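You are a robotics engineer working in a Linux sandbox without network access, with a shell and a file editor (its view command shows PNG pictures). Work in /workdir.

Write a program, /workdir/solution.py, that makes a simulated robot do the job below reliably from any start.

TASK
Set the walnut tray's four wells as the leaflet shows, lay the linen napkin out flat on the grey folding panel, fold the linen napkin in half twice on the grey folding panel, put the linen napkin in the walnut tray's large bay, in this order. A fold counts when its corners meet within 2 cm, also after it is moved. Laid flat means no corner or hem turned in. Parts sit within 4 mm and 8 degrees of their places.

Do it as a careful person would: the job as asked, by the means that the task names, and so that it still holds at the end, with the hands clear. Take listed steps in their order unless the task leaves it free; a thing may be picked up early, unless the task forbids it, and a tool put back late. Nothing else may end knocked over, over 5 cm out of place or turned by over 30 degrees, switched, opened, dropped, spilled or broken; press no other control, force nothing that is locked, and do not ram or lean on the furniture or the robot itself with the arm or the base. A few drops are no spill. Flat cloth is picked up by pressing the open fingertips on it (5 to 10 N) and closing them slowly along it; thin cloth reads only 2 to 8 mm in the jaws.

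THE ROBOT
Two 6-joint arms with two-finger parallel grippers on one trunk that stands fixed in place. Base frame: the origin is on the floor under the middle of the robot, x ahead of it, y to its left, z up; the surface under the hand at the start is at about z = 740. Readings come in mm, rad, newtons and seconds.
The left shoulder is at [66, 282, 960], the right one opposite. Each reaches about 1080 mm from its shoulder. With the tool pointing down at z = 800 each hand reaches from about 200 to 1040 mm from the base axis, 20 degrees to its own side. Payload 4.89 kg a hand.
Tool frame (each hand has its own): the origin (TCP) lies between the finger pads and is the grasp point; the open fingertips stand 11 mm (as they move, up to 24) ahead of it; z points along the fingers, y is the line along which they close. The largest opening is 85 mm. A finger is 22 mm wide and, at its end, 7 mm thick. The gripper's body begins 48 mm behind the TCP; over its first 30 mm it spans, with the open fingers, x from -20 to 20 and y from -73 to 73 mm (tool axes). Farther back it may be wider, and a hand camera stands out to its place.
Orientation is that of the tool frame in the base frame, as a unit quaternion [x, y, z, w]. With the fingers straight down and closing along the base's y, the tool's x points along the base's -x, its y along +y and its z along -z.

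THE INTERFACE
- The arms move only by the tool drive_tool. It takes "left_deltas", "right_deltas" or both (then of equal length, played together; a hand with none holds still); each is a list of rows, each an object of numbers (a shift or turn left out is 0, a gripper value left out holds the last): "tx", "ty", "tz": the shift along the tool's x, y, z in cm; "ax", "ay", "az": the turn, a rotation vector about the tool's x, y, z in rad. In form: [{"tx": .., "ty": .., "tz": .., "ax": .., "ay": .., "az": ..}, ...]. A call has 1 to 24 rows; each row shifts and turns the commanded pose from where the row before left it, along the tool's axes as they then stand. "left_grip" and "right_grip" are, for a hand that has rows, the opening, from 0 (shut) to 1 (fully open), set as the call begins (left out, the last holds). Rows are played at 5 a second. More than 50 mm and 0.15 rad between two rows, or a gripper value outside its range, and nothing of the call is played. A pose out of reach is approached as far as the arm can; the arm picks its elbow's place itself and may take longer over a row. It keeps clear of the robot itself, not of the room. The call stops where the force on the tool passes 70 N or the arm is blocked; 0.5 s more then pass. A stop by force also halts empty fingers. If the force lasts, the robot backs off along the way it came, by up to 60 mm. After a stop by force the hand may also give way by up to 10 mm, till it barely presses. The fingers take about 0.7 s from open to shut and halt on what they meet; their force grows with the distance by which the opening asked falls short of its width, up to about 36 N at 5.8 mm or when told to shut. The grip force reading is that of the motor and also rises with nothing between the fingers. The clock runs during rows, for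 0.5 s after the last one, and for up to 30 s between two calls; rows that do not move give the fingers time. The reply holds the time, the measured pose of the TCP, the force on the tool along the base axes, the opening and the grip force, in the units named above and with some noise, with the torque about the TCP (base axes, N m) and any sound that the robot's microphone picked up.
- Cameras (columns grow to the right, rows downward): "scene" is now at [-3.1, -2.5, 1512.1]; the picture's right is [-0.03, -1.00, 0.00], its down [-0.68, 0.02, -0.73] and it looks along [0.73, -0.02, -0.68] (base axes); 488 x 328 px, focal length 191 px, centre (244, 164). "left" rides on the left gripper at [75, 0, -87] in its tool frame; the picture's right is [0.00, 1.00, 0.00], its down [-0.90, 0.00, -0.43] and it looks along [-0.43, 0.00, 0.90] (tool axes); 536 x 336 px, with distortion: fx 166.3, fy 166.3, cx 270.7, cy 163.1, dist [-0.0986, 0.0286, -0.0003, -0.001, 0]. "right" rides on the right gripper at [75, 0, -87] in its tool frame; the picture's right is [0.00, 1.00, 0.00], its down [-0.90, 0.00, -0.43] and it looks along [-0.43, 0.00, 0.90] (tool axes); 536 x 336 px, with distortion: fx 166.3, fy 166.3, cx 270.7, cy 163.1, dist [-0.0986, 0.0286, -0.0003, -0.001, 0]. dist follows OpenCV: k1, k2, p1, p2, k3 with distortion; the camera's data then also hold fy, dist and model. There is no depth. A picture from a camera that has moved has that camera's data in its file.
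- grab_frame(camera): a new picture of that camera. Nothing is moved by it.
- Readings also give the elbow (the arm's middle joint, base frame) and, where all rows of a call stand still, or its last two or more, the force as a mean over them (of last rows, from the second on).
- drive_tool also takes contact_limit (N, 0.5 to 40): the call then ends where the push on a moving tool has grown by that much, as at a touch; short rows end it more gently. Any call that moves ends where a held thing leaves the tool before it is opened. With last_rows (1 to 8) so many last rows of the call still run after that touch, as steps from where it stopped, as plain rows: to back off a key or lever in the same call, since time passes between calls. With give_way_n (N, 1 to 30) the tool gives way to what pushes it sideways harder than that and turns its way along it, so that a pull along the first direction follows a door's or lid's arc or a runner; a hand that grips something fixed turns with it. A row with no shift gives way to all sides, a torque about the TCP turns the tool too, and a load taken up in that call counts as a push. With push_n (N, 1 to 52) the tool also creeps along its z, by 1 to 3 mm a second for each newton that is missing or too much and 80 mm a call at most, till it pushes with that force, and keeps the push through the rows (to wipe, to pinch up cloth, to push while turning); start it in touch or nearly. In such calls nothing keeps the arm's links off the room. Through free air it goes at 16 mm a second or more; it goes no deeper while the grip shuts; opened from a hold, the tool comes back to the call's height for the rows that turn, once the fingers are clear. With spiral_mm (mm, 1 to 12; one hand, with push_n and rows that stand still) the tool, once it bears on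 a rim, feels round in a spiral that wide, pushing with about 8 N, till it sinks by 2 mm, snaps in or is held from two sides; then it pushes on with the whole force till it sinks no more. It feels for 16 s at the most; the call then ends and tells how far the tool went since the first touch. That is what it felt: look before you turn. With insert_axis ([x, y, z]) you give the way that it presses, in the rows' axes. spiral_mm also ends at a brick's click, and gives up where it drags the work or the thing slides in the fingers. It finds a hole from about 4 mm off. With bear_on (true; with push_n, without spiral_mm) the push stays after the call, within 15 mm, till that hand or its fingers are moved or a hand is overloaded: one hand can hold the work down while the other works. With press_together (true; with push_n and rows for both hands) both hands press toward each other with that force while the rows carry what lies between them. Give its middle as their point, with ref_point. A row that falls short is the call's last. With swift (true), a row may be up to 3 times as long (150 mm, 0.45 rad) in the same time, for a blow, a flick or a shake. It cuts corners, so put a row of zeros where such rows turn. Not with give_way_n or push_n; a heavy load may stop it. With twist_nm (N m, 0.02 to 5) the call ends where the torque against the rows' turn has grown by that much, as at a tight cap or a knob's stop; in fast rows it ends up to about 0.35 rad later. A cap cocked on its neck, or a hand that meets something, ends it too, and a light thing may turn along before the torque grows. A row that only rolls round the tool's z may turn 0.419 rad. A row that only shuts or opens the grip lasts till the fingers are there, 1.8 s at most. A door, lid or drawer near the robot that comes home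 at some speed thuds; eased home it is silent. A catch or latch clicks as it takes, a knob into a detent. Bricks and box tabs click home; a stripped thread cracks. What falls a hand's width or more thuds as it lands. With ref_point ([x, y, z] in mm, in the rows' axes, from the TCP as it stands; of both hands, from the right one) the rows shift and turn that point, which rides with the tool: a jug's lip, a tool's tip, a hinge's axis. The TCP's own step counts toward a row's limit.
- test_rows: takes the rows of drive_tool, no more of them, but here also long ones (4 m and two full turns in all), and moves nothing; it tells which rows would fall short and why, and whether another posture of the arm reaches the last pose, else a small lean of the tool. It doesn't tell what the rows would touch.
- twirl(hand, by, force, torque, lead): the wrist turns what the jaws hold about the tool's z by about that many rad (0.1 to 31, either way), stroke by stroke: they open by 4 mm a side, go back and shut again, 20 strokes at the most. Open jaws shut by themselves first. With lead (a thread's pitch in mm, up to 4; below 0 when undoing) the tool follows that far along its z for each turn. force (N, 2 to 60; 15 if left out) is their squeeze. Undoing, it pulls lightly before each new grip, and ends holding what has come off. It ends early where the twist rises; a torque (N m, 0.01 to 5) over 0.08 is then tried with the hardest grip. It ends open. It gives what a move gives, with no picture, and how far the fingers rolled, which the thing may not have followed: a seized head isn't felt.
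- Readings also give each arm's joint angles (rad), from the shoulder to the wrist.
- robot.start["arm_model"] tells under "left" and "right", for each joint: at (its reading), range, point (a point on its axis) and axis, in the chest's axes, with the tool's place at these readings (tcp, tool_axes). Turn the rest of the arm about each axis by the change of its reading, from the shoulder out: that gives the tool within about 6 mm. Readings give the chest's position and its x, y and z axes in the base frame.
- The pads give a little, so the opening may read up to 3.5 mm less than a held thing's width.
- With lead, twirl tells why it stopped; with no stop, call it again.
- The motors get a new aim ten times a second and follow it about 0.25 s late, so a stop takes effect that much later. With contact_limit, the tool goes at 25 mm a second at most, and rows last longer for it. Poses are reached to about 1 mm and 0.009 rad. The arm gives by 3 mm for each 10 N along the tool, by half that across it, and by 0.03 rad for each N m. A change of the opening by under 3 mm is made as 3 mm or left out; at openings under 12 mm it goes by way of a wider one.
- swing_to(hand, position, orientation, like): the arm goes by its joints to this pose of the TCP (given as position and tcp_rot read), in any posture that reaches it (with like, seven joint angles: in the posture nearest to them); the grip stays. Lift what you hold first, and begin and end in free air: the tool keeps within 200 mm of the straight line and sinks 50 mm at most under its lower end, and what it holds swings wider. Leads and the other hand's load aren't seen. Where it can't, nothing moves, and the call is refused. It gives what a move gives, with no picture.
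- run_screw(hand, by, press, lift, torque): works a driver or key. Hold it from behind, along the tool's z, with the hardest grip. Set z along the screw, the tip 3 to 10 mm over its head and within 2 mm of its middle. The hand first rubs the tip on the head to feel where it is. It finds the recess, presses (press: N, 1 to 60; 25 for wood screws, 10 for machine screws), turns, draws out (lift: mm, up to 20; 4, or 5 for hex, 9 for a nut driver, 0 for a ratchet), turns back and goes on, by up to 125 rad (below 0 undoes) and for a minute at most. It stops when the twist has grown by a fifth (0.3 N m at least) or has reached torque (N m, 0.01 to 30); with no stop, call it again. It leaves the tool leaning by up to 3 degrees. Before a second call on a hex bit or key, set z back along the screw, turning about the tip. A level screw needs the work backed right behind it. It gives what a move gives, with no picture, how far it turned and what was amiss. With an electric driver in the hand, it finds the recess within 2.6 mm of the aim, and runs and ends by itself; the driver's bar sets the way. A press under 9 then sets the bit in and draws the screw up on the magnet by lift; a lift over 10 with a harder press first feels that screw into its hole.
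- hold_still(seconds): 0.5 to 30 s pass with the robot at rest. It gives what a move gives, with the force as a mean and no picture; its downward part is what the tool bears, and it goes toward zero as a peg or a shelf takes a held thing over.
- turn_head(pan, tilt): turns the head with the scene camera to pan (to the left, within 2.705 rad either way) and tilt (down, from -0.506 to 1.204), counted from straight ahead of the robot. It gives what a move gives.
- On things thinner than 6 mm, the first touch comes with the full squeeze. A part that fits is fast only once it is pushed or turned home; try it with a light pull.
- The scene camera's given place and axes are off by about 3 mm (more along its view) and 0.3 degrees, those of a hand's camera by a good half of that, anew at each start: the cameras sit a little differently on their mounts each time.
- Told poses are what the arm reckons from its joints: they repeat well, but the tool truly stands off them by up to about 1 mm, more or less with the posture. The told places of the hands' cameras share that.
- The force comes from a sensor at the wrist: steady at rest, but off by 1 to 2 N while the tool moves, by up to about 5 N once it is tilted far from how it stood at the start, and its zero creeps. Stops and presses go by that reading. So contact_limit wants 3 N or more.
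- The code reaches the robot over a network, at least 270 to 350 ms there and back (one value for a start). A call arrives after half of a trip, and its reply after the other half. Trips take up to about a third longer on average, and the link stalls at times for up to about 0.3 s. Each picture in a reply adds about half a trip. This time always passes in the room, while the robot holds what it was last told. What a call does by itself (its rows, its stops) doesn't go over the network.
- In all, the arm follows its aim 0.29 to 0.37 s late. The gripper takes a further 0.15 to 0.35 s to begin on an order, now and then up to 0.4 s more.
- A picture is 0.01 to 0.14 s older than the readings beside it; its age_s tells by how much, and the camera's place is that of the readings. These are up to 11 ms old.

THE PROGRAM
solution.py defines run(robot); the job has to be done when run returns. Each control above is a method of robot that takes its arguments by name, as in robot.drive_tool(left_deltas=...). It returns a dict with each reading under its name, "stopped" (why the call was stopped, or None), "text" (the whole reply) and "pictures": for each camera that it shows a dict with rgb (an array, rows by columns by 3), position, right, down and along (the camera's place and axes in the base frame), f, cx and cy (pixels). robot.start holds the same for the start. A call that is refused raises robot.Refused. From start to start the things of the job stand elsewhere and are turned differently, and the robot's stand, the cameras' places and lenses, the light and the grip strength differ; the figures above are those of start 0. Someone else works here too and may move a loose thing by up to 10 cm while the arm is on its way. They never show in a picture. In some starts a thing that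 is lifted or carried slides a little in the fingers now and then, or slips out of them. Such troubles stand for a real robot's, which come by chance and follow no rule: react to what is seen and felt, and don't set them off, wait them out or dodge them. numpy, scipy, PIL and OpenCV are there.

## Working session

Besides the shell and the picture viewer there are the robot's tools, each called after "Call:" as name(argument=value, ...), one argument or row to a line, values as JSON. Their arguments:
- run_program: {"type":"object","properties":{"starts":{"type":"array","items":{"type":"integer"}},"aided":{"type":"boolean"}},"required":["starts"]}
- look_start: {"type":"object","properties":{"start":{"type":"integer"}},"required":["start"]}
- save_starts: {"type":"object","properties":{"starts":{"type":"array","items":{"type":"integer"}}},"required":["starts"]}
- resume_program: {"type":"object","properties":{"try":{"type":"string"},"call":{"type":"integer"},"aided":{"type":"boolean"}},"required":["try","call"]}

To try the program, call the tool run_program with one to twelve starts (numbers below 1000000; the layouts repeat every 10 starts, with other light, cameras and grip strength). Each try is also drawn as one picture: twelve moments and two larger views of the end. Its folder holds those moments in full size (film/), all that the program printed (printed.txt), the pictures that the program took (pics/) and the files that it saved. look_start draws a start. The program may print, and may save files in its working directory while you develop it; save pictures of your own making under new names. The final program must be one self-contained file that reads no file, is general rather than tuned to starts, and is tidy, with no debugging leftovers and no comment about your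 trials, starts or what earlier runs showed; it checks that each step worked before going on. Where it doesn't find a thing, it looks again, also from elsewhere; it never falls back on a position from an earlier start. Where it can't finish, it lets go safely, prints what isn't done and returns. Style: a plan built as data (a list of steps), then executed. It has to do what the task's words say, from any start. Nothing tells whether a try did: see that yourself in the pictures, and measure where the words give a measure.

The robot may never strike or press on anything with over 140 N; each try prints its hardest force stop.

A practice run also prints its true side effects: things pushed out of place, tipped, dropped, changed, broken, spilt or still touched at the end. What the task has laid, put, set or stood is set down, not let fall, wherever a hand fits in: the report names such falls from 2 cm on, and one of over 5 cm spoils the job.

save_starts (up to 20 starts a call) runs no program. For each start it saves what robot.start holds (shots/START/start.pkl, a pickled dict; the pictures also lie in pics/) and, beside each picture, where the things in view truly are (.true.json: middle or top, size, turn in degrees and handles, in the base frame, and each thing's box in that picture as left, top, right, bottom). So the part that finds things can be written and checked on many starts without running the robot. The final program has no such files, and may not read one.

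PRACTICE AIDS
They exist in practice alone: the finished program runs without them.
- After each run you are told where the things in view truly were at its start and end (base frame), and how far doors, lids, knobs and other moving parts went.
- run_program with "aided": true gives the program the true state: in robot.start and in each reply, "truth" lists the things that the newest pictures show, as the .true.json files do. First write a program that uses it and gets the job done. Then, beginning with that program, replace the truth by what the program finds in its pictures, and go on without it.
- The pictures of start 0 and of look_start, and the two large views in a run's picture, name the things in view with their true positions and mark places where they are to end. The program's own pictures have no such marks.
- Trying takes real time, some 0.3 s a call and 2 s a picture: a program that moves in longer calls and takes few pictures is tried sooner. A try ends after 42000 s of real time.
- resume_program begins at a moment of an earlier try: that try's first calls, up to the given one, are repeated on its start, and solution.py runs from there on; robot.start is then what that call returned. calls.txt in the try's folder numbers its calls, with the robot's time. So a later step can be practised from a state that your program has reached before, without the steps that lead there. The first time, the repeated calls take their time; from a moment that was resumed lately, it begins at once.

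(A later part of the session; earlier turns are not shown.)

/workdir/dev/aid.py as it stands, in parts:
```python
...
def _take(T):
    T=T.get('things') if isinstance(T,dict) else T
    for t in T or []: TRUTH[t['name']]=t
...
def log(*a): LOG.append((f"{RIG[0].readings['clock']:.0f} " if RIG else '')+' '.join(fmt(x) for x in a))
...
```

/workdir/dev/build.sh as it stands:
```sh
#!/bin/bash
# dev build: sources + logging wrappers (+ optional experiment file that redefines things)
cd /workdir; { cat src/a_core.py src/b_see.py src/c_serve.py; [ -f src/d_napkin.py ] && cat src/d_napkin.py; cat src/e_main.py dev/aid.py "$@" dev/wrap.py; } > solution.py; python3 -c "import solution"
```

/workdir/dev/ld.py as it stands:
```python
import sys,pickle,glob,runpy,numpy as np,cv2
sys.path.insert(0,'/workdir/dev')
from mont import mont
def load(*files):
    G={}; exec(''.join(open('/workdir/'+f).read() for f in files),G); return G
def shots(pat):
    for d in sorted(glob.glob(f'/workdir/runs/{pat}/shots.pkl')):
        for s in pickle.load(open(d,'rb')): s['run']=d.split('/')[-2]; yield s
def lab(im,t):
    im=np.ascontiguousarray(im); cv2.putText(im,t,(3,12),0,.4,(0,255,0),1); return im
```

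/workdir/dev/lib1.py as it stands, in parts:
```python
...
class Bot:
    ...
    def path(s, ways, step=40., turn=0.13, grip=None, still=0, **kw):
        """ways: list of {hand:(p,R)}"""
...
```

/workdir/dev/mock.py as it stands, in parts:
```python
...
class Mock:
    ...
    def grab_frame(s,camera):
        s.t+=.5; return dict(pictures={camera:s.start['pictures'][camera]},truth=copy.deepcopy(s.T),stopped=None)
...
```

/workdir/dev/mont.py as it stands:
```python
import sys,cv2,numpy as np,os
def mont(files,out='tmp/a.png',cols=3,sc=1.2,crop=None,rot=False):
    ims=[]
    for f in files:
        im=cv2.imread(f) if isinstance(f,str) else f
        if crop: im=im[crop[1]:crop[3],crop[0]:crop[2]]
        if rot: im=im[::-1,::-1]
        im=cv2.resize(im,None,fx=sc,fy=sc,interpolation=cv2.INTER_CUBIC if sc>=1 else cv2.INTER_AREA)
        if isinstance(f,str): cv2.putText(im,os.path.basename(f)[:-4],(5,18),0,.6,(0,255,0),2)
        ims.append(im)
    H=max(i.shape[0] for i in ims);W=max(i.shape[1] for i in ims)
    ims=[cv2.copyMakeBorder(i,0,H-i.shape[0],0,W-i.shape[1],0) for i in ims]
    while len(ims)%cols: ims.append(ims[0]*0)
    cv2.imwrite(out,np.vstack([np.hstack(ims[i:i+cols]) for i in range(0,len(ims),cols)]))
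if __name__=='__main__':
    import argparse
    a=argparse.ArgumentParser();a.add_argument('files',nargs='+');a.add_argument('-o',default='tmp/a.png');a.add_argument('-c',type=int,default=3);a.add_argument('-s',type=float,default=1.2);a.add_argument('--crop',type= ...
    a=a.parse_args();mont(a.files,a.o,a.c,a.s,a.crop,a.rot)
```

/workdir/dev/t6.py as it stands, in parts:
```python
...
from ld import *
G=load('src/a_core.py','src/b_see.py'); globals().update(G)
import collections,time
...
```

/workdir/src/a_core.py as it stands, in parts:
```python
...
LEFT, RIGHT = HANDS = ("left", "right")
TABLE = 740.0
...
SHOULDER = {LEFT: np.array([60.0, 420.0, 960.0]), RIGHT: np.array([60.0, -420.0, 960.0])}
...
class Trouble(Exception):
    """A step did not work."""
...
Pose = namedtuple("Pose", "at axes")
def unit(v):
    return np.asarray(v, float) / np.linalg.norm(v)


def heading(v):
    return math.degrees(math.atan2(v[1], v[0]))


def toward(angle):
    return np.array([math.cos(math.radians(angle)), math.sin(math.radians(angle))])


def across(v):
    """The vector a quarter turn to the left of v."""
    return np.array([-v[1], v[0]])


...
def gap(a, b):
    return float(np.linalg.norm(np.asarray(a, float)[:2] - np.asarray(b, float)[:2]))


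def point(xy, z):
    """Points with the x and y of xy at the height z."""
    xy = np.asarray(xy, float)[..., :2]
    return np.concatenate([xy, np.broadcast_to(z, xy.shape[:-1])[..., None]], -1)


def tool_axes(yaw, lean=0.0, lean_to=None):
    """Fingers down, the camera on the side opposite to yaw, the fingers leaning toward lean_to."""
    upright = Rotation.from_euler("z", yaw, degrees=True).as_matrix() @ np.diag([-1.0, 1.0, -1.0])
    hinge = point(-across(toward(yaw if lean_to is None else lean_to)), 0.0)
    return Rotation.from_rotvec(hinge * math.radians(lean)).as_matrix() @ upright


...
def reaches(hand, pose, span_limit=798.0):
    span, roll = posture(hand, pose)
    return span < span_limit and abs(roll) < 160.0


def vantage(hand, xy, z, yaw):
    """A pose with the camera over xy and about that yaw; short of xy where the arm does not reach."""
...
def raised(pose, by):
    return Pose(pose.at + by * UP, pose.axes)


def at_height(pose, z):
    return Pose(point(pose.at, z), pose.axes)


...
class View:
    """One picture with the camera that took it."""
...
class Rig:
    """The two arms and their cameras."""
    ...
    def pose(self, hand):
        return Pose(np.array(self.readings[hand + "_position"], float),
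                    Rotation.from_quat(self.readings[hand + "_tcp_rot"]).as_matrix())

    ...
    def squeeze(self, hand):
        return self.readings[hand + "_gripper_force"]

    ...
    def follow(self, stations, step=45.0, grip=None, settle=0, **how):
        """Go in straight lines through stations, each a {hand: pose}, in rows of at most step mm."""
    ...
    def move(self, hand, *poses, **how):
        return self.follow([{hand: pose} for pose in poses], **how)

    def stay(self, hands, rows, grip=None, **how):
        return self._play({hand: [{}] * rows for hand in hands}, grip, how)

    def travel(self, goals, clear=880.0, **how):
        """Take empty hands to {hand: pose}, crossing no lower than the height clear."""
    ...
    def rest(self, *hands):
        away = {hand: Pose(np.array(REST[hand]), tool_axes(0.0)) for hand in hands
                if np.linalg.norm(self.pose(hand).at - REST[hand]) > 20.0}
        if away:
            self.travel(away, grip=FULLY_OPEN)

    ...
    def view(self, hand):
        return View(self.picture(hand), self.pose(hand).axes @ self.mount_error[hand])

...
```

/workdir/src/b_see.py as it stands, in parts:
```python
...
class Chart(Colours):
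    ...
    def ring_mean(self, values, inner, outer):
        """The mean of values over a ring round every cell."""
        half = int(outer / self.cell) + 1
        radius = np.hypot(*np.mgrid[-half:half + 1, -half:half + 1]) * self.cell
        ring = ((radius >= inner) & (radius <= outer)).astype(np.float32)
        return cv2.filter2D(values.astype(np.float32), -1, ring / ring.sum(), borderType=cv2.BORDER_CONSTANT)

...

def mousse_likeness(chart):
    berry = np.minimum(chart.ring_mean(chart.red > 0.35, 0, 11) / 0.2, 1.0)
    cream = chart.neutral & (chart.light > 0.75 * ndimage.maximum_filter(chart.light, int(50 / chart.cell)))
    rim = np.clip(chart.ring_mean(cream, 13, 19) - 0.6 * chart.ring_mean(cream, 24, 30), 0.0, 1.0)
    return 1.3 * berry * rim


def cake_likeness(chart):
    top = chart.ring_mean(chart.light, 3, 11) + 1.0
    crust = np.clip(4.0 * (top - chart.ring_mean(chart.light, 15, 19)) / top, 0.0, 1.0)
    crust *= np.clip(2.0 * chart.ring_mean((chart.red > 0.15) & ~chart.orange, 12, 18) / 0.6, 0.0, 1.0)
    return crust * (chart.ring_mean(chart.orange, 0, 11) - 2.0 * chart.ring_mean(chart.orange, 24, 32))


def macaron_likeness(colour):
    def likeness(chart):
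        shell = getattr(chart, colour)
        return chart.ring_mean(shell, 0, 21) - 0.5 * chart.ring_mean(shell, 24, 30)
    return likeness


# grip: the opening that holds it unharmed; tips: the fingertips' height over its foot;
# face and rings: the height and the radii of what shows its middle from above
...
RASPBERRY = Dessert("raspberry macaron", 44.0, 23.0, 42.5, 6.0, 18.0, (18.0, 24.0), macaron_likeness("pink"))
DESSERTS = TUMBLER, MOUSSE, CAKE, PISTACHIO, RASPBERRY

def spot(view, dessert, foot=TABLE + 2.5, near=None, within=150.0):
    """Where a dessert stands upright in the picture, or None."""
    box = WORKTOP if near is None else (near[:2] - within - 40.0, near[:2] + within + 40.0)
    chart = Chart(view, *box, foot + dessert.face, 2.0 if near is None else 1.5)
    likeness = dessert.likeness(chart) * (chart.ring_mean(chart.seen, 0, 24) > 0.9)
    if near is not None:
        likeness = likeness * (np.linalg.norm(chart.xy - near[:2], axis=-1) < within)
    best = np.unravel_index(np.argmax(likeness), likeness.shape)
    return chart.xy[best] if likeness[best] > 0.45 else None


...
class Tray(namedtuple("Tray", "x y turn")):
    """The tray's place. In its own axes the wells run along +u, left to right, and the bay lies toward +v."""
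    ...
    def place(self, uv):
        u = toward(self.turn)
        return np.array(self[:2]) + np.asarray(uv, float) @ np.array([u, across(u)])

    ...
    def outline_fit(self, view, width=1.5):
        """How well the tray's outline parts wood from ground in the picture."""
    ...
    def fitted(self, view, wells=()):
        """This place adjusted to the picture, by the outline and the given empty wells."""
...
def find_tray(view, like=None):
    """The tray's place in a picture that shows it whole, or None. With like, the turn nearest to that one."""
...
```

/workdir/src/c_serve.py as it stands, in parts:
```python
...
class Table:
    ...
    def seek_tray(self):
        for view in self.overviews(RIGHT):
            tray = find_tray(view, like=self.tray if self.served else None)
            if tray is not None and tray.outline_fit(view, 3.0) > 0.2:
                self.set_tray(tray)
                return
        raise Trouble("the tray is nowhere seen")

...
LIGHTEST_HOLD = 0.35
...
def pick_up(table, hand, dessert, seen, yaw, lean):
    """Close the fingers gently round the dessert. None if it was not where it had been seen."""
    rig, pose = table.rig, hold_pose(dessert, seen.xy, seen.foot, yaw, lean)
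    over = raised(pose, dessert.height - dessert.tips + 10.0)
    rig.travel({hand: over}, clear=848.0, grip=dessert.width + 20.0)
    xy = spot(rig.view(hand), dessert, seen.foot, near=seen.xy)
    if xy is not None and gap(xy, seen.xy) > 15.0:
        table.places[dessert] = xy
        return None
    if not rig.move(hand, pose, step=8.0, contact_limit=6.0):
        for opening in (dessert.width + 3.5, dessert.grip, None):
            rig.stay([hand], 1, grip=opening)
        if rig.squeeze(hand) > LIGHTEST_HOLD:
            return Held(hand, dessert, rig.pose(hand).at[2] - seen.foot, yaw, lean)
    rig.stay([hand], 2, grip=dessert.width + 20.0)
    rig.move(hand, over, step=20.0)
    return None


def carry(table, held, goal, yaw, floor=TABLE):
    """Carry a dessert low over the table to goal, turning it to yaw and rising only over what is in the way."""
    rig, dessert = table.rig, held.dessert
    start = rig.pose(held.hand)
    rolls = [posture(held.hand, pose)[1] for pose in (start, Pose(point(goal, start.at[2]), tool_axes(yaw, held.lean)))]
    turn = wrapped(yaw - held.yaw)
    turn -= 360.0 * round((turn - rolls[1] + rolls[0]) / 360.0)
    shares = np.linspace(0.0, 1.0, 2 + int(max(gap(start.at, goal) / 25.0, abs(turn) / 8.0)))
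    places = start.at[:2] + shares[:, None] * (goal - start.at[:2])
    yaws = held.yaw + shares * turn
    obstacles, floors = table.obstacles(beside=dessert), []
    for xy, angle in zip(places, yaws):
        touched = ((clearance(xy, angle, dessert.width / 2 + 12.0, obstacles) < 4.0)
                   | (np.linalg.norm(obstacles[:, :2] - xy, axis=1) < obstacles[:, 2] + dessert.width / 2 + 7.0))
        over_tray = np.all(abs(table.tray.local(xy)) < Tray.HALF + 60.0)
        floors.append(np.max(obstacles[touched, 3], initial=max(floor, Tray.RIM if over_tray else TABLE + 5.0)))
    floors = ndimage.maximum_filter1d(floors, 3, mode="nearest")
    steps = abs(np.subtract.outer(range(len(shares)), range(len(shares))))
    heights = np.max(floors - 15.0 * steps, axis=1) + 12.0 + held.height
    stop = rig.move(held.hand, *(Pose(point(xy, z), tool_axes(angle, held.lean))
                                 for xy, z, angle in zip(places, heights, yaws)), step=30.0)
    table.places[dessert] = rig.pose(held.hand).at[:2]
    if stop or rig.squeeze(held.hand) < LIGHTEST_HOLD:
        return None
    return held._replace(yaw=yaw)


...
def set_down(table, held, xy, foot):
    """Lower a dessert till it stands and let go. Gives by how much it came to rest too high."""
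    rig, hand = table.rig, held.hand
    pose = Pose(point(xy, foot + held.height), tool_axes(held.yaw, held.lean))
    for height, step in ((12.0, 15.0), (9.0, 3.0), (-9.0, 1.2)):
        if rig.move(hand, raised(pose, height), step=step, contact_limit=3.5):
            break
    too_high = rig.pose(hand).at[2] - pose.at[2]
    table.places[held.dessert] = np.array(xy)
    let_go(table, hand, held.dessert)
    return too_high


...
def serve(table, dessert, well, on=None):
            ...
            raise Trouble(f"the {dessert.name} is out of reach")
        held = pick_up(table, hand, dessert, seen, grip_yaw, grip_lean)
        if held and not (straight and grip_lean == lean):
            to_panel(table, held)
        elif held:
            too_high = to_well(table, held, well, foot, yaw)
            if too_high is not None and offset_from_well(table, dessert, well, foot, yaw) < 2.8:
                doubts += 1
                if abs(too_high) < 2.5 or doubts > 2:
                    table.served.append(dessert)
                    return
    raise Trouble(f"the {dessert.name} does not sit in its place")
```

View /workdir/tmp/a.png

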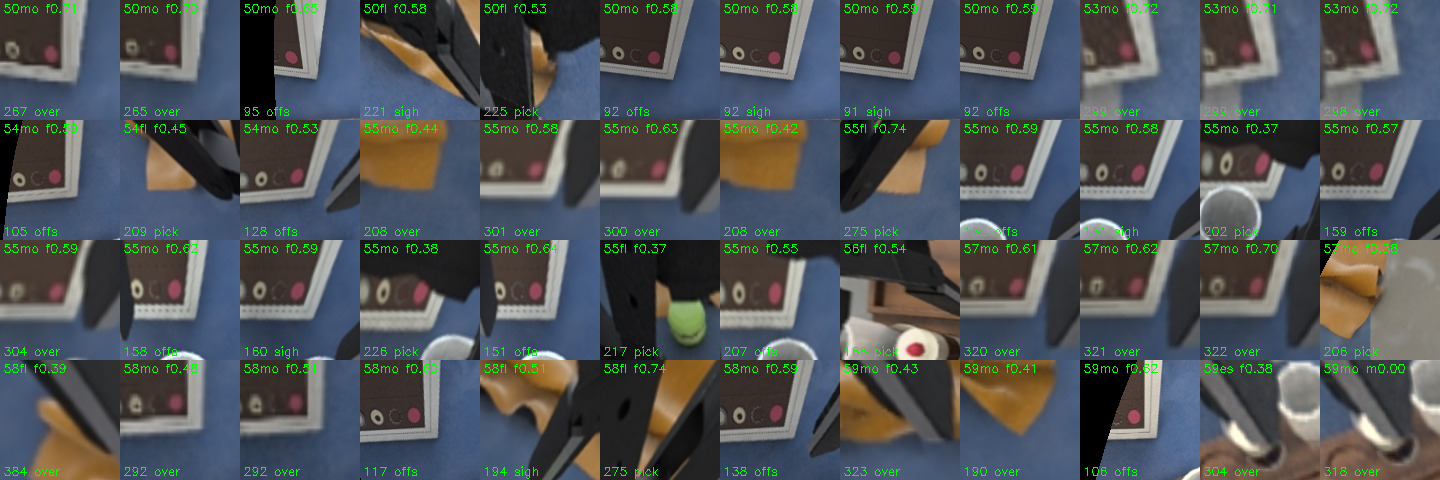

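```bash
cd /workdir && python3 - <<'E'
p='src/b_see.py'; s=open(p).read()
a=s.index('def mousse_likeness'); b=s.index('def macaron_likeness')
s=s[:a]+'''def mousse_likeness(chart):
    berry = np.minimum(chart.ring_mean(chart.red > 0.35, 0, 11) / 0.2, 1.0)
    cream = chart.neutral & (chart.light > 0.75 * ndimage.maximum_filter(chart.light, int(50 / chart.cell)))
    rim = np.clip(chart.ring_mean(cream, 13, 19) - 0.4 * chart.ring_mean(cream, 24, 30), 0.0, 1.0)
    return 1.2 * berry * rim ** 2


def cake_likeness(chart):
    top = chart.ring_mean(chart.light, 3, 11) + 1.0
    crust = np.clip(4.0 * (top - chart.ring_mean(chart.light, 15, 19)) / top, 0.0, 1.0)
    crust *= np.clip(chart.ring_mean(chart.red > 0.15, 11, 17) / 0.85, 0.0, 1.0) ** 3
    return crust * (chart.ring_mean(chart.orange, 0, 11) - 2.0 * chart.ring_mean(chart.orange, 24, 32))


'''+s[b:]
open(p,'w').write(s)
E
time python3 dev/t6.py '01[59]_*'
```

```text
('espr', False) 68 true [0.71 1.   1.  ] false [0.16 0.3  0.33]
('espr', True) 47 true [1. 1. 1.] false [0.11 0.22 0.38]
('flut', False) 85 true [0.6  0.68 0.96] false [0.03 0.59 0.77]
('flut', True) 47 true [0.66 0.7  1.  ] false [0.01 0.35 0.41]
('mous', False) 76 true [0.68 1.07 1.19] false [0.03 0.3  0.35]
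('mous', True) 47 true [0.   0.74 1.18] false [0.08 0.41 0.42]
('pist', False) 67 true [0.89 0.93 1.  ] false [0.05 0.14 0.16]
('pist', True) 47 true [0.86 0.86 0.91] false [0.03 0.17 0.32]
('rasp', False) 61 true [0.92 0.93 1.  ] false [0.09 0.16 0.17]
('rasp', True) 47 true [0.8  0.84 0.93] false [0.06 0.19 0.25]
23
real	0m46.462s
user	0m43.688s
sys	0m1.813s
```

View /workdir/tmp/a.png

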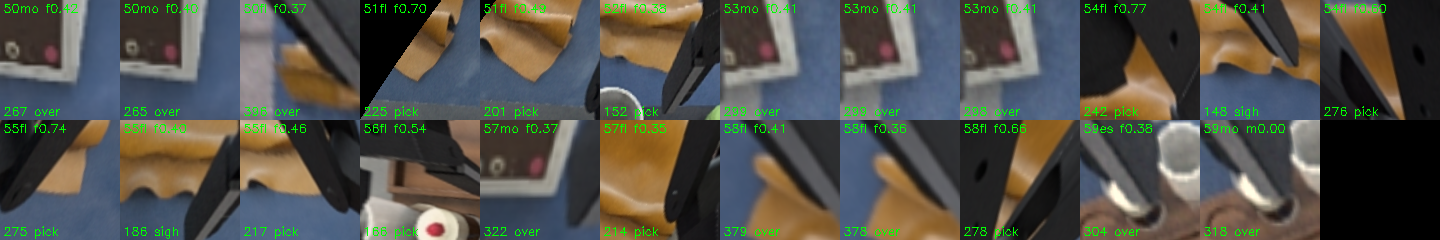

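```bash
cd /workdir && python3 - <<'E'
p='src/b_see.py'; s=open(p).read()
a=s.index('# grip: the opening that'); b=s.index('DESSERTS = TUMBLER')
s=s[:a]+'''# grips: ever narrower openings, tried till it is held with the force hold; tips: the fingertips' height over its foot;
# face and rings: the height and the radii of what shows its middle from above
Dessert = namedtuple("Dessert", "name width height grips hold tips face rings likeness")
CAKE_GRIPS = tuple(np.arange(39.2, 36.5, -0.4))
MACARON_GRIPS = tuple(np.arange(43.8, 42.1, -0.2))
TUMBLER = Dessert("espresso tumbler", 56.0, 56.0, (50.0,), 10.0, 24.0, 56.0, (20.0, 30.0), tumbler_likeness)
MOUSSE = Dessert("mousse glass", 46.0, 52.0, (40.0,), 10.0, 18.0, 41.0, (15.0, 24.0), mousse_likeness)
CAKE = Dessert("fluted cake", 40.0, 41.0, CAKE_GRIPS, 1.1, 10.0, 38.0, (4.0, 19.0), cake_likeness)
PISTACHIO = Dessert("pistachio macaron", 44.0, 23.0, MACARON_GRIPS, 1.3, 7.0, 18.0, (18.0, 24.0),
                    macaron_likeness("green"))
RASPBERRY = PISTACHIO._replace(name="raspberry macaron", likeness=macaron_likeness("pink"))
'''+s[b:]
s=s.replace('''    if near is not None:
        likeness = likeness * (np.linalg.norm(chart.xy - near[:2], axis=-1) < within)
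    best = np.unravel_index(np.argmax(likeness), likeness.shape)
    return chart.xy[best] if likeness[best] > 0.45 else None''','''    if near is not None:
        away = np.linalg.norm(chart.xy - near[:2], axis=-1)
        likeness = np.where((likeness > 0.5) & (away < within), likeness + 0.002 * (within - away), 0.0)
    best = np.unravel_index(np.argmax(likeness), likeness.shape)
    return chart.xy[best] if likeness[best] > 0.5 else None''')
open(p,'w').write(s)
p='src/c_serve.py'; s=open(p).read()
s=s.replace('''        for opening in (dessert.width + 3.5, dessert.grip, None):
            rig.stay([hand], 1, grip=opening)
        if rig.squeeze(hand) > LIGHTEST_HOLD:
''','''        for grip in dessert.grips:
            for opening in (dessert.grips[0] + 4.0, grip, None):
                rig.stay([hand], 1, grip=opening)
            if rig.squeeze(hand) >= dessert.hold:
                break
        if rig.squeeze(hand) > LIGHTEST_HOLD:
''')
s=s.replace('''    if stop or rig.squeeze(held.hand) < LIGHTEST_HOLD:
        return None
    return held._replace(yaw=yaw)
''','''    return None if stop else held._replace(yaw=yaw)
''')
s=s.replace('''    for height, step in ((12.0, 15.0), (9.0, 3.0), (-9.0, 1.2)):
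''','''    deepest = -6.0 if rig.squeeze(hand) > 10.0 else 0.3
    for height, step in ((12.0, 15.0), (7.0, 3.0), (deepest, 1.2)):
''')
s=s.replace("if abs(too_high) < 2.5 or doubts > 2:","if too_high < 2.5 or doubts > 2:")
open(p,'w').write(s)
E
cat > dev/t7.py <<'E'
import sys; sys.path.insert(0,'dev')
from ld import *
G=load('src/a_core.py','src/b_see.py'); globals().update(G)
import collections
R=collections.defaultdict(list)
for s in shots(sys.argv[1]):
    if s['cam']!='right' or s['tag'] not in('overviews','to_well','offset_from_well','make_room'): continue
    v=View(s['pic'],s['pose'][1]@s['err']); t=s['truth']['walnut tray']; T=Tray(*t['centre'][:2],t['yaw'])
    f=find_tray(v) if s['tag']=='overviews' else T.fitted(v)
    R[s['run'][-2:],s['tag'][:4]].append('None' if f is None else f"{max(gap(a,b) for a,b in zip(f.place(Tray.WELLS),T.place(Tray.WELLS))):.0f}/{f.outline_fit(v,3.):.2f}")
for k,v in R.items(): print(*k,*v[:9])
E
python3 dev/t7.py '019_*'
```

```text
50 over 3/0.35 3/0.35
50 to_w 2/0.36 1/0.39 1/0.39 1/0.37 2/0.36 2/0.37 2/0.39 2/0.39 2/0.39
50 offs 0/0.39 1/0.39 1/0.41 1/0.40 1/0.40 1/0.40 1/0.39 1/0.40
51 over 3/0.33 4/0.33 1/0.33
51 make 3/0.31
51 to_w 3/0.30 2/0.28 2/0.24 3/0.33 3/0.29 3/0.31
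51 offs 1/0.35 1/0.43 2/0.43 1/0.43 1/0.45 1/0.45
52 over 1/0.21 1/0.21 1/0.29
52 make 2/0.35
53 over 1/0.32 1/0.31 2/0.35
53 make 1/0.47
54 over 5/0.34 5/0.34
54 to_w 1/0.25 1/0.37 1/0.38 2/0.34 2/0.35
54 offs 1/0.39 1/0.36 1/0.38 2/0.37 1/0.36
55 over 7/0.42 7/0.42 2/0.37
55 to_w 2/0.45 2/0.41 14/0.22 1/0.40 2/0.34 3/0.34 3/0.32
55 offs 2/0.37 1/0.39 1/0.37 2/0.34 2/0.37 1/0.38 1/0.38 1/0.38
56 over 5/0.30 5/0.31 2/0.34
56 make 3/0.36
56 to_w 3/0.33 4/0.29 3/0.33 2/0.32 4/0.34 4/0.34
56 offs 3/0.27 2/0.29 2/0.31 2/0.30 2/0.35 2/0.35
57 over 2/0.35 2/0.34 2/0.37
57 make 0/0.35
57 to_w 2/0.32 2/0.31 2/0.29 2/0.29 2/0.28 1/0.29
57 offs 2/0.34 2/0.39 2/0.38 2/0.44 2/0.47 2/0.47
58 over 8/0.41 8/0.41
58 to_w 2/0.34 2/0.34 6/0.33 2/0.37
58 offs 2/0.38 1/0.37 1/0.37 2/0.40
59 over 3/0.41 3/0.40 1/0.36 5/0.32 1/0.32 2/0.35
59 to_w 1/0.30 1/0.35 1/0.43
59 offs 1/0.44 1/0.41
```

```bash
cd /workdir && sed -i 's/tray.outline_fit(view, 3.0) > 0.2:/tray.outline_fit(view, 3.0) > 0.15:/' src/c_serve.py
cat > dev/n0.py <<'E'

import os
def variant():
    for p in (os.getcwd(),__file__,*sys.argv):
        import re; m=re.search(r'start(\d+)',p)
        if m: return int(m.group(1))
    return -1
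def tip_pose(xy,height,axes): return Pose(point(xy,TABLE+height)-24.0*axes[:,2],axes)
def lowest(axes,op=0): return 11*abs(axes[2,0])+(op/2+7)*abs(axes[2,1])
def leaning(hand,xy,height,yaw,to=None,least=0):
    to=heading(xy-SHOULDER[hand][:2]) if to is None else to
    for lean in range(least,61):
        ax=tool_axes(yaw,lean,to); p=tip_pose(xy,height+lowest(ax),ax)
        if reaches(hand,p): break
    return p
def nap(rig):
    r=rig.robot.grab_frame(camera='scene'); _take(r.get('truth')); return np.array(TRUTH['linen napkin']['own_corners'])[:,:2]
def state(rig,tag):
    C=nap(rig); n=TRUTH['linen napkin']
    log(tag,str([[int(x) for x in c] for c in n['own_corners']]).replace(' ',''),f"{n['lies_open']:.2f}",n['top_z'],'d',str([round(gap(C[i],C[j])) for i,j in((0,1),(1,2),(2,3),(3,0),(0,2),(1,3))])); return C
def snap(rig,tag,cams=HANDS):
    for c in cams:
        im=rig.robot.grab_frame(camera=c)['pictures'][c]['rgb']
        cv2.imwrite(f'v_{tag}_{c}.png',(im if c=='scene' else im[::-1,::-1])[...,::-1])
def topview(rig,tag,c,half=190,z=1060):
    rig.follow([{h:at_height(rig.pose(h),max(840,rig.pose(h).at[2])) for h in HANDS}],step=30)
    rig.travel({LEFT:Pose(np.array([620,300,930.]),tool_axes(0)),RIGHT:vantage(RIGHT,np.array(c)-(60,0),z,0)},grip=85,clear=840)
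    cv2.imwrite(f'v_{tag}_top.png',top(rig.view(RIGHT),c[0]-half,c[0]+half,c[1]-half,c[1]+half,742,half/190)[...,::-1])
    return state(rig,tag)
def pinch_at(rig,poses,op=36,F=7):
    hs=list(poses)
    rig.travel({h:raised(p,35) for h,p in poses.items()},grip=op,clear=830)
    rig.follow([{h:raised(p,3) for h,p in poses.items()}],step=20)
    rig.stay(hs,5,push_n=F); z=[rig.pose(h).at[2]-poses[h].at[2] for h in hs]
    rig.stay(hs,3,grip=0,push_n=F); rig.stay(hs,1)
    log('pinch',[rig.opening(h) for h in hs],'dz',z)
    return all(rig.opening(h)>.7 for h in hs)
def corner_pose(hand,corner,along,out,yaw,op=36,inset=14,outside=3):
    xy=corner+inset*along-(op/2-outside)*out
    return leaning(hand,xy,0,yaw,yaw if toward(yaw)@(xy-SHOULDER[hand][:2])>0 else yaw+180)
def hem_poses(Lc,Rc,inside,flip_right=False,**k):
    u=unit(Lc-Rc); out=across(u); out=out if out@(inside-Lc)<0 else -out; y=heading(-u)
    return {LEFT:corner_pose(LEFT,Lc,-u,out,y,**k),RIGHT:corner_pose(RIGHT,Rc,u,out,y if flip_right else y+180,**k)}
def pair(mid,H,turn,w,flip_right=False,to=None,least=0):
    u=toward(90+turn); mid=np.array(mid,float)
    return {LEFT:leaning(LEFT,mid+u*w/2,H,turn-90,to,least),RIGHT:leaning(RIGHT,mid-u*w/2,H,turn+(-90 if flip_right else 90),to,least)}
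def tips(rig,h): p=rig.pose(h); return p.at+24*p.axes[:,2]
def release(rig,hs,op=36,up=45):
    rig.stay(hs,1,grip=op); rig.follow([{h:raised(rig.pose(h),up) for h in hs}],step=20)
def fetch(rig):
    C=state(rig,'start'); A,B=C[1],C[2]; u=unit(B-A); out=across(u)
    rig.rest(RIGHT)
    for _ in range(3):
        if pinch_at(rig,{LEFT:corner_pose(LEFT,A,u,out,heading(-u))}): break
        release(rig,[LEFT]); A=nap(rig)[1]
    rig.move(LEFT,raised(rig.pose(LEFT),12),step=12)
    q=np.array([895.,-60]); rig.move(LEFT,leaning(LEFT,q,10,-90,-40),leaning(LEFT,q,3,-90,-40),step=25); release(rig,[LEFT])
def take(rig,i,j,inside=None,**k):
    for _ in range(3):
        C=nap(rig); P=hem_poses(C[i],C[j],C.mean(0),**k)
        if pinch_at(rig,P,op=k.get('op',36)): return gap(tips(rig,LEFT),tips(rig,RIGHT))
        release(rig,HANDS)
    raise Trouble('no pinch')
def lay(rig,y,w=270,x=650):
    m=(tips(rig,LEFT)+tips(rig,RIGHT))[:2]/2; t=heading(tips(rig,LEFT)-tips(rig,RIGHT))-90; w0=gap(tips(rig,LEFT),tips(rig,RIGHT))
    rig.follow([{h:raised(rig.pose(h),20) for h in HANDS}],step=12)
    P=lambda x,y,H,w=w: pair((x,y),H,0,w,to=0)
    rig.follow([pair((860,m[1]-20),130,t/2,(w+w0)/2,to=0),P(850,(m[1]+y)/2,300),P(x+300,y,310)],step=28,settle=8)
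    snap(rig,'a1',['scene']); state(rig,'hang')
    rig.follow([P(x+H+e,y,H) for H,e in((280,25),(255,12),(200,5),(150,2),(100,2),(50,5),(20,5),(8,2),(4,-4))],step=16)
    snap(rig,'a2'); release(rig,HANDS)
def s_fold(rig,end,turn,w,L,flip_right,tag,target):
    """end: middle of where the free hem is to land; target(C): the two corners to meet (left,right)"""
    d=toward(turn); m=(tips(rig,LEFT)+tips(rig,RIGHT))[:2]/2; t=heading(tips(rig,LEFT)-tips(rig,RIGHT))-90; end=np.array(end,float)
    P=lambda u,H: pair(end+u*d,H,turn,w,flip_right)
    rig.follow([{h:raised(rig.pose(h),15) for h in HANDS}],step=12)
    up=[pair(m+toward(t)*a,H,t,w,flip_right) for a,H in((30,100),(80,220),(90,L+35))]; m=m+toward(t)*90; n=6
    rig.follow(up+[pair(m+(end-25*d-m)*k/n,L+35,t+(turn-t)*k/n,w,flip_right) for k in range(1,n+1)],step=28,settle=8)
    snap(rig,tag+'1',['scene']); state(rig,'hang')
    rig.follow([P(u,H) for u,H in((-15,L+10),(15,L-10),(60,L-52),(110,L-102),(165,L-157))],step=16)
    snap(rig,tag+'2'); C=state(rig,'half'); Lc,Rc=target(C); u=unit(Lc-Rc); turn=heading(u)-90; d=toward(turn); end=(Lc+Rc)/2
    rig.follow([P(u,H) for u,H in((140,L-157),(100,80),(60,42),(35,18),(20,8),(16,5))],step=14)
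    snap(rig,tag+'3'); state(rig,'down'); release(rig,HANDS)
E
cat > dev/n1.py <<'E'
def run(robot):
    rig=Rig(robot); py=TRUTH['grey folding panel']['top'][1]; log(variant(),os.getcwd()); y=py+210-165
    fetch(rig); rig.travel({LEFT:Pose(np.array([850,200,900.]),tool_axes(-90))}); snap(rig,'a0',[LEFT]); state(rig,'fetched')
    take(rig,2,1); lay(rig,y); topview(rig,'a3',(785,y))
    w=take(rig,2,1,flip_right=True); s_fold(rig,(785,-190),90,270,267,True,'b',lambda C:(C[3],C[0])); topview(rig,'b4',(785,-115))
E
dev/build.sh dev/n0.py dev/n1.py && python3 dev/mock.py 0 4; cat tmp/m/log.txt
```

```text
0 calls 43 t 119   !!reach call 33 right [ 946.  195. 1011.] [ 813. -147.]   !!reach call 37 right [948.   5. 876.] [812. -35.]   !!reach call 38 left [1138.  370.  871.] [ 816. -103.]   !!reach call 39 left [1182.  405.  871.] [ 854. -113.]
4 calls 43 t 116   !!reach call 14 right [882. 192. 765.] [813.  46.]   !!reach call 15 right [882. 192. 765.] [813.  46.]   !!reach call 16 right [882. 192. 765.] [813.  46.]   !!reach call 17 right [882. 192. 765.] [813.  46.]
0 -1 /workdir/tmp/m
0 start [[986,214,741],[872,244,742],[1000,499,777],[1082,463,741]] 0.45 779.0 d [118, 285, 90, 267, 285, 303]
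12 pinch (2) dz (3.0)
23 fetched [[986,214,741],[872,244,742],[1000,499,777],[1082,463,741]] 0.45 779.0 d [118, 285, 90, 267, 285, 303]
34 pinch (2 2) dz (3.0 3.0)
44 hang [[986,214,741],[872,244,742],[1000,499,777],[1082,463,741]] 0.45 779.0 d [118, 285, 90, 267, 285, 303]
61    pic#0 right topview
61 a3 [[986,214,741],[872,244,742],[1000,499,777],[1082,463,741]] 0.45 779.0 d [118, 285, 90, 267, 285, 303]
72 pinch (2 2) dz (3.0 3.0)
87 hang [[986,214,741],[872,244,742],[1000,499,777],[1082,463,741]] 0.45 779.0 d [118, 285, 90, 267, 285, 303]
92 half [[986,214,741],[872,244,742],[1000,499,777],[1082,463,741]] 0.45 779.0 d [118, 285, 90, 267, 285, 303]
109 down [[986,214,741],[872,244,742],[1000,499,777],[1082,463,741]] 0.45 779.0 d [118, 285, 90, 267, 285, 303]
118    pic#1 right topview
118 b4 [[986,214,741],[872,244,742],[1000,499,777],[1082,463,741]] 0.45 779.0 d [118, 285, 90, 267, 285, 303]
0 -1 /workdir/tmp/m
0 start [[999,182,741],[868,201,742],[905,474,741],[1053,450,741]] 0.48 782.0 d [132, 275, 150, 273, 307, 310]
11 pinch (2) dz (3.0)
22 fetched [[999,182,741],[868,201,742],[905,474,741],[1053,450,741]] 0.48 782.0 d [132, 275, 150, 273, 307, 310]
33 pinch (2 2) dz (3.0 3.0)
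43 hang [[999,182,741],[868,201,742],[905,474,741],[1053,450,741]] 0.48 782.0 d [132, 275, 150, 273, 307, 310]
59    pic#2 right topview
59 a3 [[999,182,741],[868,201,742],[905,474,741],[1053,450,741]] 0.48 782.0 d [132, 275, 150, 273, 307, 310]
70 pinch (2 2) dz (3.0 3.0)
84 hang [[999,182,741],[868,201,742],[905,474,741],[1053,450,741]] 0.48 782.0 d [132, 275, 150, 273, 307, 310]
90 half [[999,182,741],[868,201,742],[905,474,741],[1053,450,741]] 0.48 782.0 d [132, 275, 150, 273, 307, 310]
107 down [[999,182,741],[868,201,742],[905,474,741],[1053,450,741]] 0.48 782.0 d [132, 275, 150, 273, 307, 310]
115    pic#3 right topview
115 b4 [[999,182,741],[868,201,742],[905,474,741],[1053,450,741]] 0.48 782.0 d [132, 275, 150, 273, 307, 310]
```

Call:
run_program(
  starts=[70,74,79],
  aided=true,
)

```text
start 70: the program ran to its end; ended at 114 s after 61 calls; force stops 0; side effects: none; picture: runs/022_start70/film.png
truly, at the start (base frame, mm): walnut tray middle [814.0, -429.0, 748.0], turned 92.0 degrees; espresso tumbler middle [742.0, 311.0, 773.0], turned -92.0 degrees; mousse glass middle [641.0, 291.0, 771.0], turned -137.0 degrees; fluted cake middle [738.0, 148.0, 765.0], turned -48.0 degrees; pistachio macaron middle [805.0, 165.0, 756.0], turned -179.0 degrees; raspberry macaron middle [764.0, 431.0, 751.0], turned -95.0 degrees; linen napkin middle [1008.0, 349.0, 749.0], its own corners [[986.0, 214.0, 741.0], [872.0, 244.0, 742.0], [1000.0, 499.0, 777.0], [1082.0, 463.0, 741.0]], 45% lying open; grey folding panel top [830.0, -100.0, 740.0], turned 0.0 degrees; walnut tray's large bay top [776.0, -431.0, 747.0], turned 92.0 degrees; slate platter middle [730.0, 215.0, 742.0], turned -90.0 degrees
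truly, at the end (base frame, mm): walnut tray middle [814.0, -429.0, 748.0], turned 92.0 degrees; espresso tumbler middle [759.0, 313.0, 773.0], turned -92.0 degrees; mousse glass middle [658.0, 294.0, 771.0], turned -137.0 degrees; fluted cake middle [755.0, 150.0, 765.0], turned -48.0 degrees; pistachio macaron middle [822.0, 168.0, 756.0], turned -178.0 degrees; raspberry macaron middle [764.0, 431.0, 751.0], turned -95.0 degrees; linen napkin middle [832.0, -137.0, 743.0], its own corners [[984.0, -223.0, 741.0], [982.0, -182.0, 742.0], [678.0, -197.0, 745.0], [682.0, -200.0, 746.0]], 48% lying open; grey folding panel top [830.0, -100.0, 740.0], turned 0.0 degrees; walnut tray's large bay top [776.0, -431.0, 747.0], turned 92.0 degrees; slate platter middle [746.0, 217.0, 742.0], turned -90.0 degrees; leaflet middle [1143.0, -233.0, 873.0], turned -97.0 degrees

start 74: the program ran to its end; ended at 71 s after 38 calls; force stops 0; side effects: none; picture: runs/022_start74/film.png
truly, at the start (base frame, mm): walnut tray middle [831.0, -428.0, 748.0], turned 103.0 degrees; espresso tumbler middle [789.0, 310.0, 773.0], turned 23.0 degrees; mousse glass middle [645.0, 137.0, 771.0], turned 39.0 degrees; fluted cake middle [797.0, 220.0, 765.0], turned 148.0 degrees; pistachio macaron middle [643.0, 223.0, 756.0], turned 111.0 degrees; raspberry macaron middle [724.0, 409.0, 751.0], turned 125.0 degrees; linen napkin middle [983.0, 324.0, 749.0], its own corners [[999.0, 182.0, 741.0], [868.0, 201.0, 742.0], [905.0, 474.0, 741.0], [1053.0, 450.0, 741.0]], 48% lying open; grey folding panel top [830.0, -100.0, 740.0], turned 0.0 degrees; walnut tray's large bay top [794.0, -437.0, 747.0], turned 103.0 degrees; slate platter middle [716.0, 220.0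, 742.0], turned -95.0 degrees
truly, at the end (base frame, mm): walnut tray middle [831.0, -428.0, 748.0], turned 103.0 degrees; espresso tumbler middle [789.0, 310.0, 773.0], turned 23.0 degrees; mousse glass middle [645.0, 137.0, 771.0], turned 39.0 degrees; fluted cake middle [808.0, 228.0, 764.0], turned 157.0 degrees; pistachio macaron middle [642.0, 223.0, 756.0], turned 111.0 degrees; raspberry macaron middle [724.0, 409.0, 751.0], turned 125.0 degrees; linen napkin middle [837.0, -174.0, 749.0], its own corners [[825.0, -219.0, 742.0], [637.0, -204.0, 741.0], [854.0, -213.0, 745.0], [997.0, -92.0, 741.0]], 52% lying open; grey folding panel top [830.0, -100.0, 740.0], turned 0.0 degrees; walnut tray's large bay top [794.0, -437.0, 747.0], turned 103.0 degrees; slate platter middle [715.0, 220.0, 742.0], turned -95.0 degrees; leaflet middle [1145.0, -243.0, 873.0], turned -85.0 degrees
~~~^^^^^^^^^^^^^^^^^^^^^^^^^
  File "solution.py", line 1017, in pinch_at
    rig.travel({h:raised(p,35) for h,p in poses.items()},grip=op,clear=830)
    ~~~~~~~~~~^^^^^^^^^^^^^^^^^^^^^^^^^^^^^^^^^^^^^^^^^^^^^^^^^^^^^^^^^^^^^
  File "solution.py", line 219, in travel
    raise Trouble(f"the arm was stopped on its way: {stop}")
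<run_path>.Trouble: the arm was stopped on its way: stopped in row 8 (left hand): the arm was blocked (arm near the other arm); the commanded pose is now the measured one

start 79: the program ran to its end; ended at 112 s after 60 calls; force stops 0; side effects: none; picture: runs/022_start79/film.png
truly, at the start (base frame, mm): walnut tray middle [842.0, -484.0, 748.0], turned 113.0 degrees; espresso tumbler middle [660.0, 376.0, 772.0], turned 55.0 degrees; mousse glass middle [790.0, 420.0, 766.0], turned -88.0 degrees; fluted cake middle [619.0, 277.0, 764.0], turned -73.0 degrees; pistachio macaron middle [748.0, 249.0, 756.0], turned -48.0 degrees; raspberry macaron middle [638.0, 191.0, 756.0], turned 59.0 degrees; linen napkin middle [1016.0, 359.0, 750.0], its own corners [[1024.0, 215.0, 741.0], [899.0, 247.0, 741.0], [954.0, 509.0, 768.0], [1092.0, 484.0, 741.0]], 43% lying open; grey folding panel top [830.0, -50.0, 740.0], turned 0.0 degrees; walnut tray's large bay top [807.0, -499.0, 747.0], turned 113.0 degrees; slate platter middle [728.0, 264.0, 742.0], turned -92.0 degrees
truly, at the end (base frame, mm): walnut tray middle [842.0, -484.0, 748.0], turned 113.0 degrees; espresso tumbler middle [664.0, 375.0, 771.0], turned 62.0 degrees; mousse glass middle [790.0, 420.0, 766.0], turned -88.0 degrees; fluted cake middle [623.0, 276.0, 760.0], turned -74.0 degrees; pistachio macaron middle [763.0, 249.0, 756.0], turned -45.0 degrees; raspberry macaron middle [656.0, 186.0, 756.0], turned 62.0 degrees; linen napkin middle [827.0, -107.0, 743.0], its own corners [[976.0, -182.0, 741.0], [962.0, -164.0, 742.0], [677.0, -163.0, 770.0], [673.0, -160.0, 742.0]], 45% lying open; grey folding panel top [830.0, -50.0, 740.0], turned 0.0 degrees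; walnut tray's large bay top [807.0, -499.0, 747.0], turned 113.0 degrees; slate platter middle [742.0, 264.0, 742.0], turned -89.0 degrees; leaflet middle [1164.0, -273.0, 873.0], turned -88.0 degrees
```

```bash
cd /workdir; for s in runs/022_*; do echo $s; grep -v -E "pic#" $s/log.txt; done; python3 dev/mont.py runs/022_*/v_a3_top.png runs/022_*/v_b4_top.png -c 3 -s 1.1
```

```text
runs/022_start70
0 70 /workdir/runs/022_start70
0 start [[986,214,741],[872,244,742],[1000,499,777],[1082,463,741]] 0.45 779.0 d [118, 285, 90, 267, 285, 303]
14 pinch (2.1) dz (0.0)
26 fetched [[981,42,741],[887,-73,741],[826,232,741],[991,303,741]] 0.65 766.0 d [149, 311, 180, 261, 245, 390]
38 pinch (1.8 2.1) dz (4.0 -0.8)
46 hang [[924,-241,794],[950,-204,1054],[952,88,1048],[944,55,764]] 0.13 1064.0 d [45, 292, 34, 297, 330, 259]
64 a3 [[914,-248,744],[632,-207,741],[637,94,741],[926,52,741]] 0.94 754.0 d [285, 301, 292, 300, 440, 392]
80 pinch (2.4 2.4) dz (-0.1 -0.2)
91 hang [[980,-208,789],[935,-216,1047],[637,-215,1041],[682,-224,767]] 0.12 1060.0 d [46, 298, 46, 298, 343, 253]
97 half [[980,-185,741],[935,-26,855],[637,-27,849],[680,-208,749]] 0.62 868.0 d [165, 298, 186, 301, 378, 313]
103 down [[984,-223,741],[980,-169,748],[682,-192,745],[687,-195,745]] 0.48 761.0 d [54, 299, 6, 298, 304, 294]
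112 b4 [[984,-223,741],[982,-182,742],[678,-197,745],[682,-200,746]] 0.48 761.0 d [41, 304, 5, 303, 307, 301]
runs/022_start74
0 74 /workdir/runs/022_start74
0 start [[999,182,741],[868,201,742],[905,474,741],[1053,450,741]] 0.48 782.0 d [132, 275, 150, 273, 307, 310]
13 pinch (2.0) dz (-0.2)
24 fetched [[1022,23,741],[887,-75,741],[811,221,741],[970,299,741]] 0.65 769.0 d [167, 306, 177, 281, 289, 383]
40 pinch (36.0 2.0) dz (4.4 -1.2)
41    STOP stopped in row 2 (left hand): the held thing left the tool; the commanded pose is now the 
48 hang [[891,-185,806],[950,-203,1052],[943,-223,785],[995,-88,741]] 0.13 1062.0 d [62, 21, 145, 142, 64, 123]
67 a3 [[825,-219,742],[637,-204,741],[854,-213,745],[997,-92,741]] 0.52 777.0 d [189, 217, 187, 214, 30, 377]
71    STOP stopped in row 8 (left hand): the arm was blocked (arm near the other arm); the commanded 
runs/022_start79
0 79 /workdir/runs/022_start79
0 start [[1024,215,741],[899,247,741],[954,509,768],[1092,484,741]] 0.43 783.0 d [129, 268, 140, 277, 302, 306]
14 pinch (2.0) dz (0.2)
26 fetched [[1045,-3,741],[882,-75,741],[823,203,767],[975,281,741]] 0.60 770.0 d [178, 284, 171, 292, 303, 368]
39 pinch (1.7 1.7) dz (4.3 -1.0)
46 hang [[950,-196,796],[947,-150,1060],[941,146,1075],[942,104,768]] 0.07 1079.0 d [46, 296, 42, 300, 342, 254]
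65 a3 [[911,-194,750],[627,-148,743],[654,139,772],[934,109,741]] 0.89 772.0 d [288, 288, 282, 304, 421, 400]
78 pinch (2.0 1.7) dz (0.4 -0.7)
89 hang [[965,-200,796],[929,-216,1055],[634,-213,1069],[667,-220,783]] 0.09 1074.0 d [39, 295, 34, 299, 331, 262]
95 half [[971,-161,741],[929,-27,863],[637,-23,877],[666,-179,744]] 0.52 882.0 d [140, 292, 159, 306, 361, 304]
101 down [[975,-183,741],[962,-147,756],[670,-163,771],[673,-162,744]] 0.44 775.0 d [38, 292, 3, 303, 306, 289]
111 b4 [[976,-182,741],[962,-164,742],[677,-163,770],[673,-160,742]] 0.45 770.0 d [23, 285, 5, 304, 300, 289]
```

View /workdir/tmp/a.png

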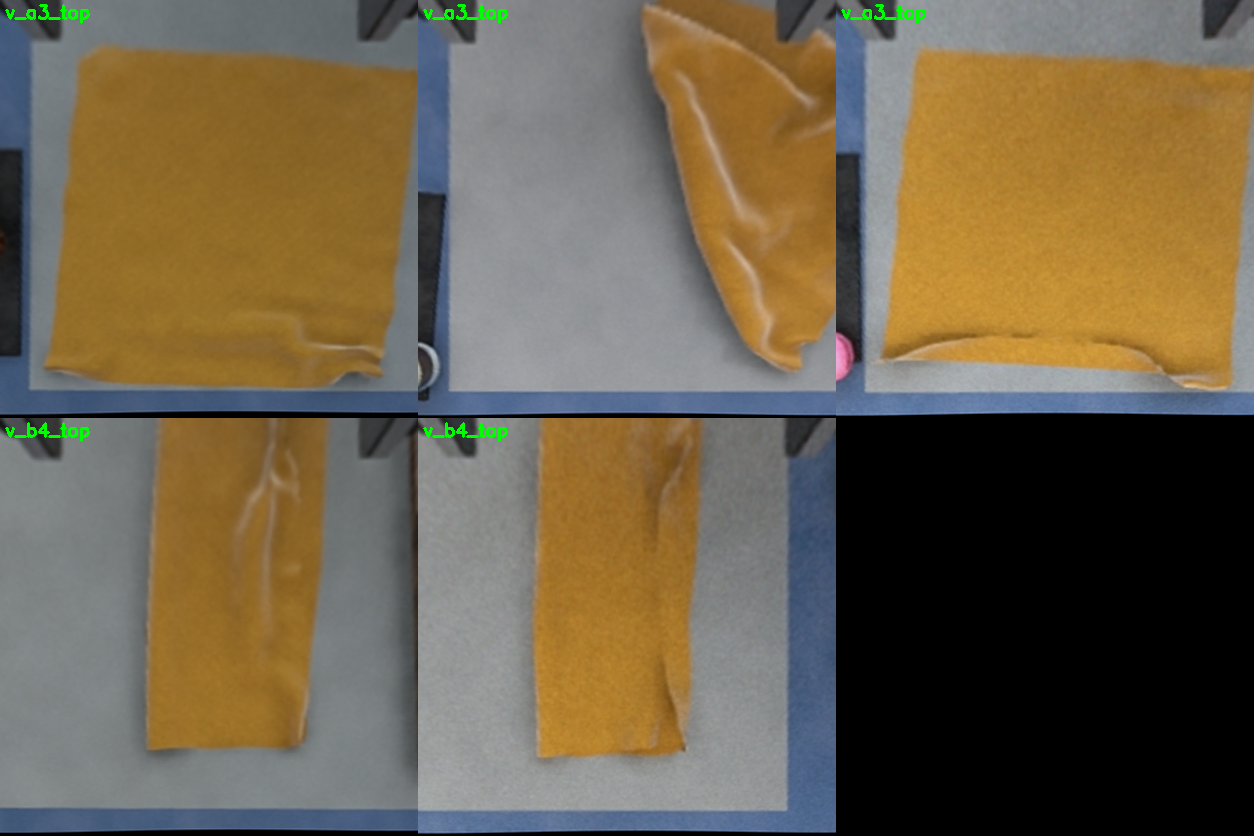

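```bash
cd /workdir && grep -h END runs/011_start*/printed.txt; python3 dev/mont.py runs/022_start7[09]/v_a0_left.png runs/022_start70/v_a1_scene.png runs/022_start70/v_a2_{left,right}.png runs/022_start79/v_a2_left.png runs/022_start70/v_b2_{left,right}.png runs/022_start70/v_b3_right.png -c 3 -s 1
```

```text
END [[932, -224, 744], [633, -208, 744], [629, 92, 741], [933, 79, 741]] 0.91 767.0 d [299, 300, 304, 303, 438, 415]
END [[922, -223, 750], [632, -211, 744], [630, 99, 741], [933, 81, 741]] 0.94 756.0 d [290, 310, 304, 304, 435, 419]
END [[997, 182, 741], [867, 197, 741], [902, 476, 741], [1053, 450, 742]] 0.49 779.0 d [131, 281, 153, 274, 309, 314]
END [[1021, 19, 749], [833, -47, 741], [632, -13, 741], [860, -19, 744]] 0.52 765.0 d [199, 204, 228, 165, 390, 39]
END [[893, -342, 748], [644, -305, 742], [865, -330, 753], [1011, -195, 741]] 0.58 773.0 d [252, 223, 199, 189, 31, 383]
END [[895, -199, 750], [616, -149, 741], [629, 149, 741], [929, 104, 741]] 0.94 754.0 d [284, 298, 303, 305, 438, 402]
```

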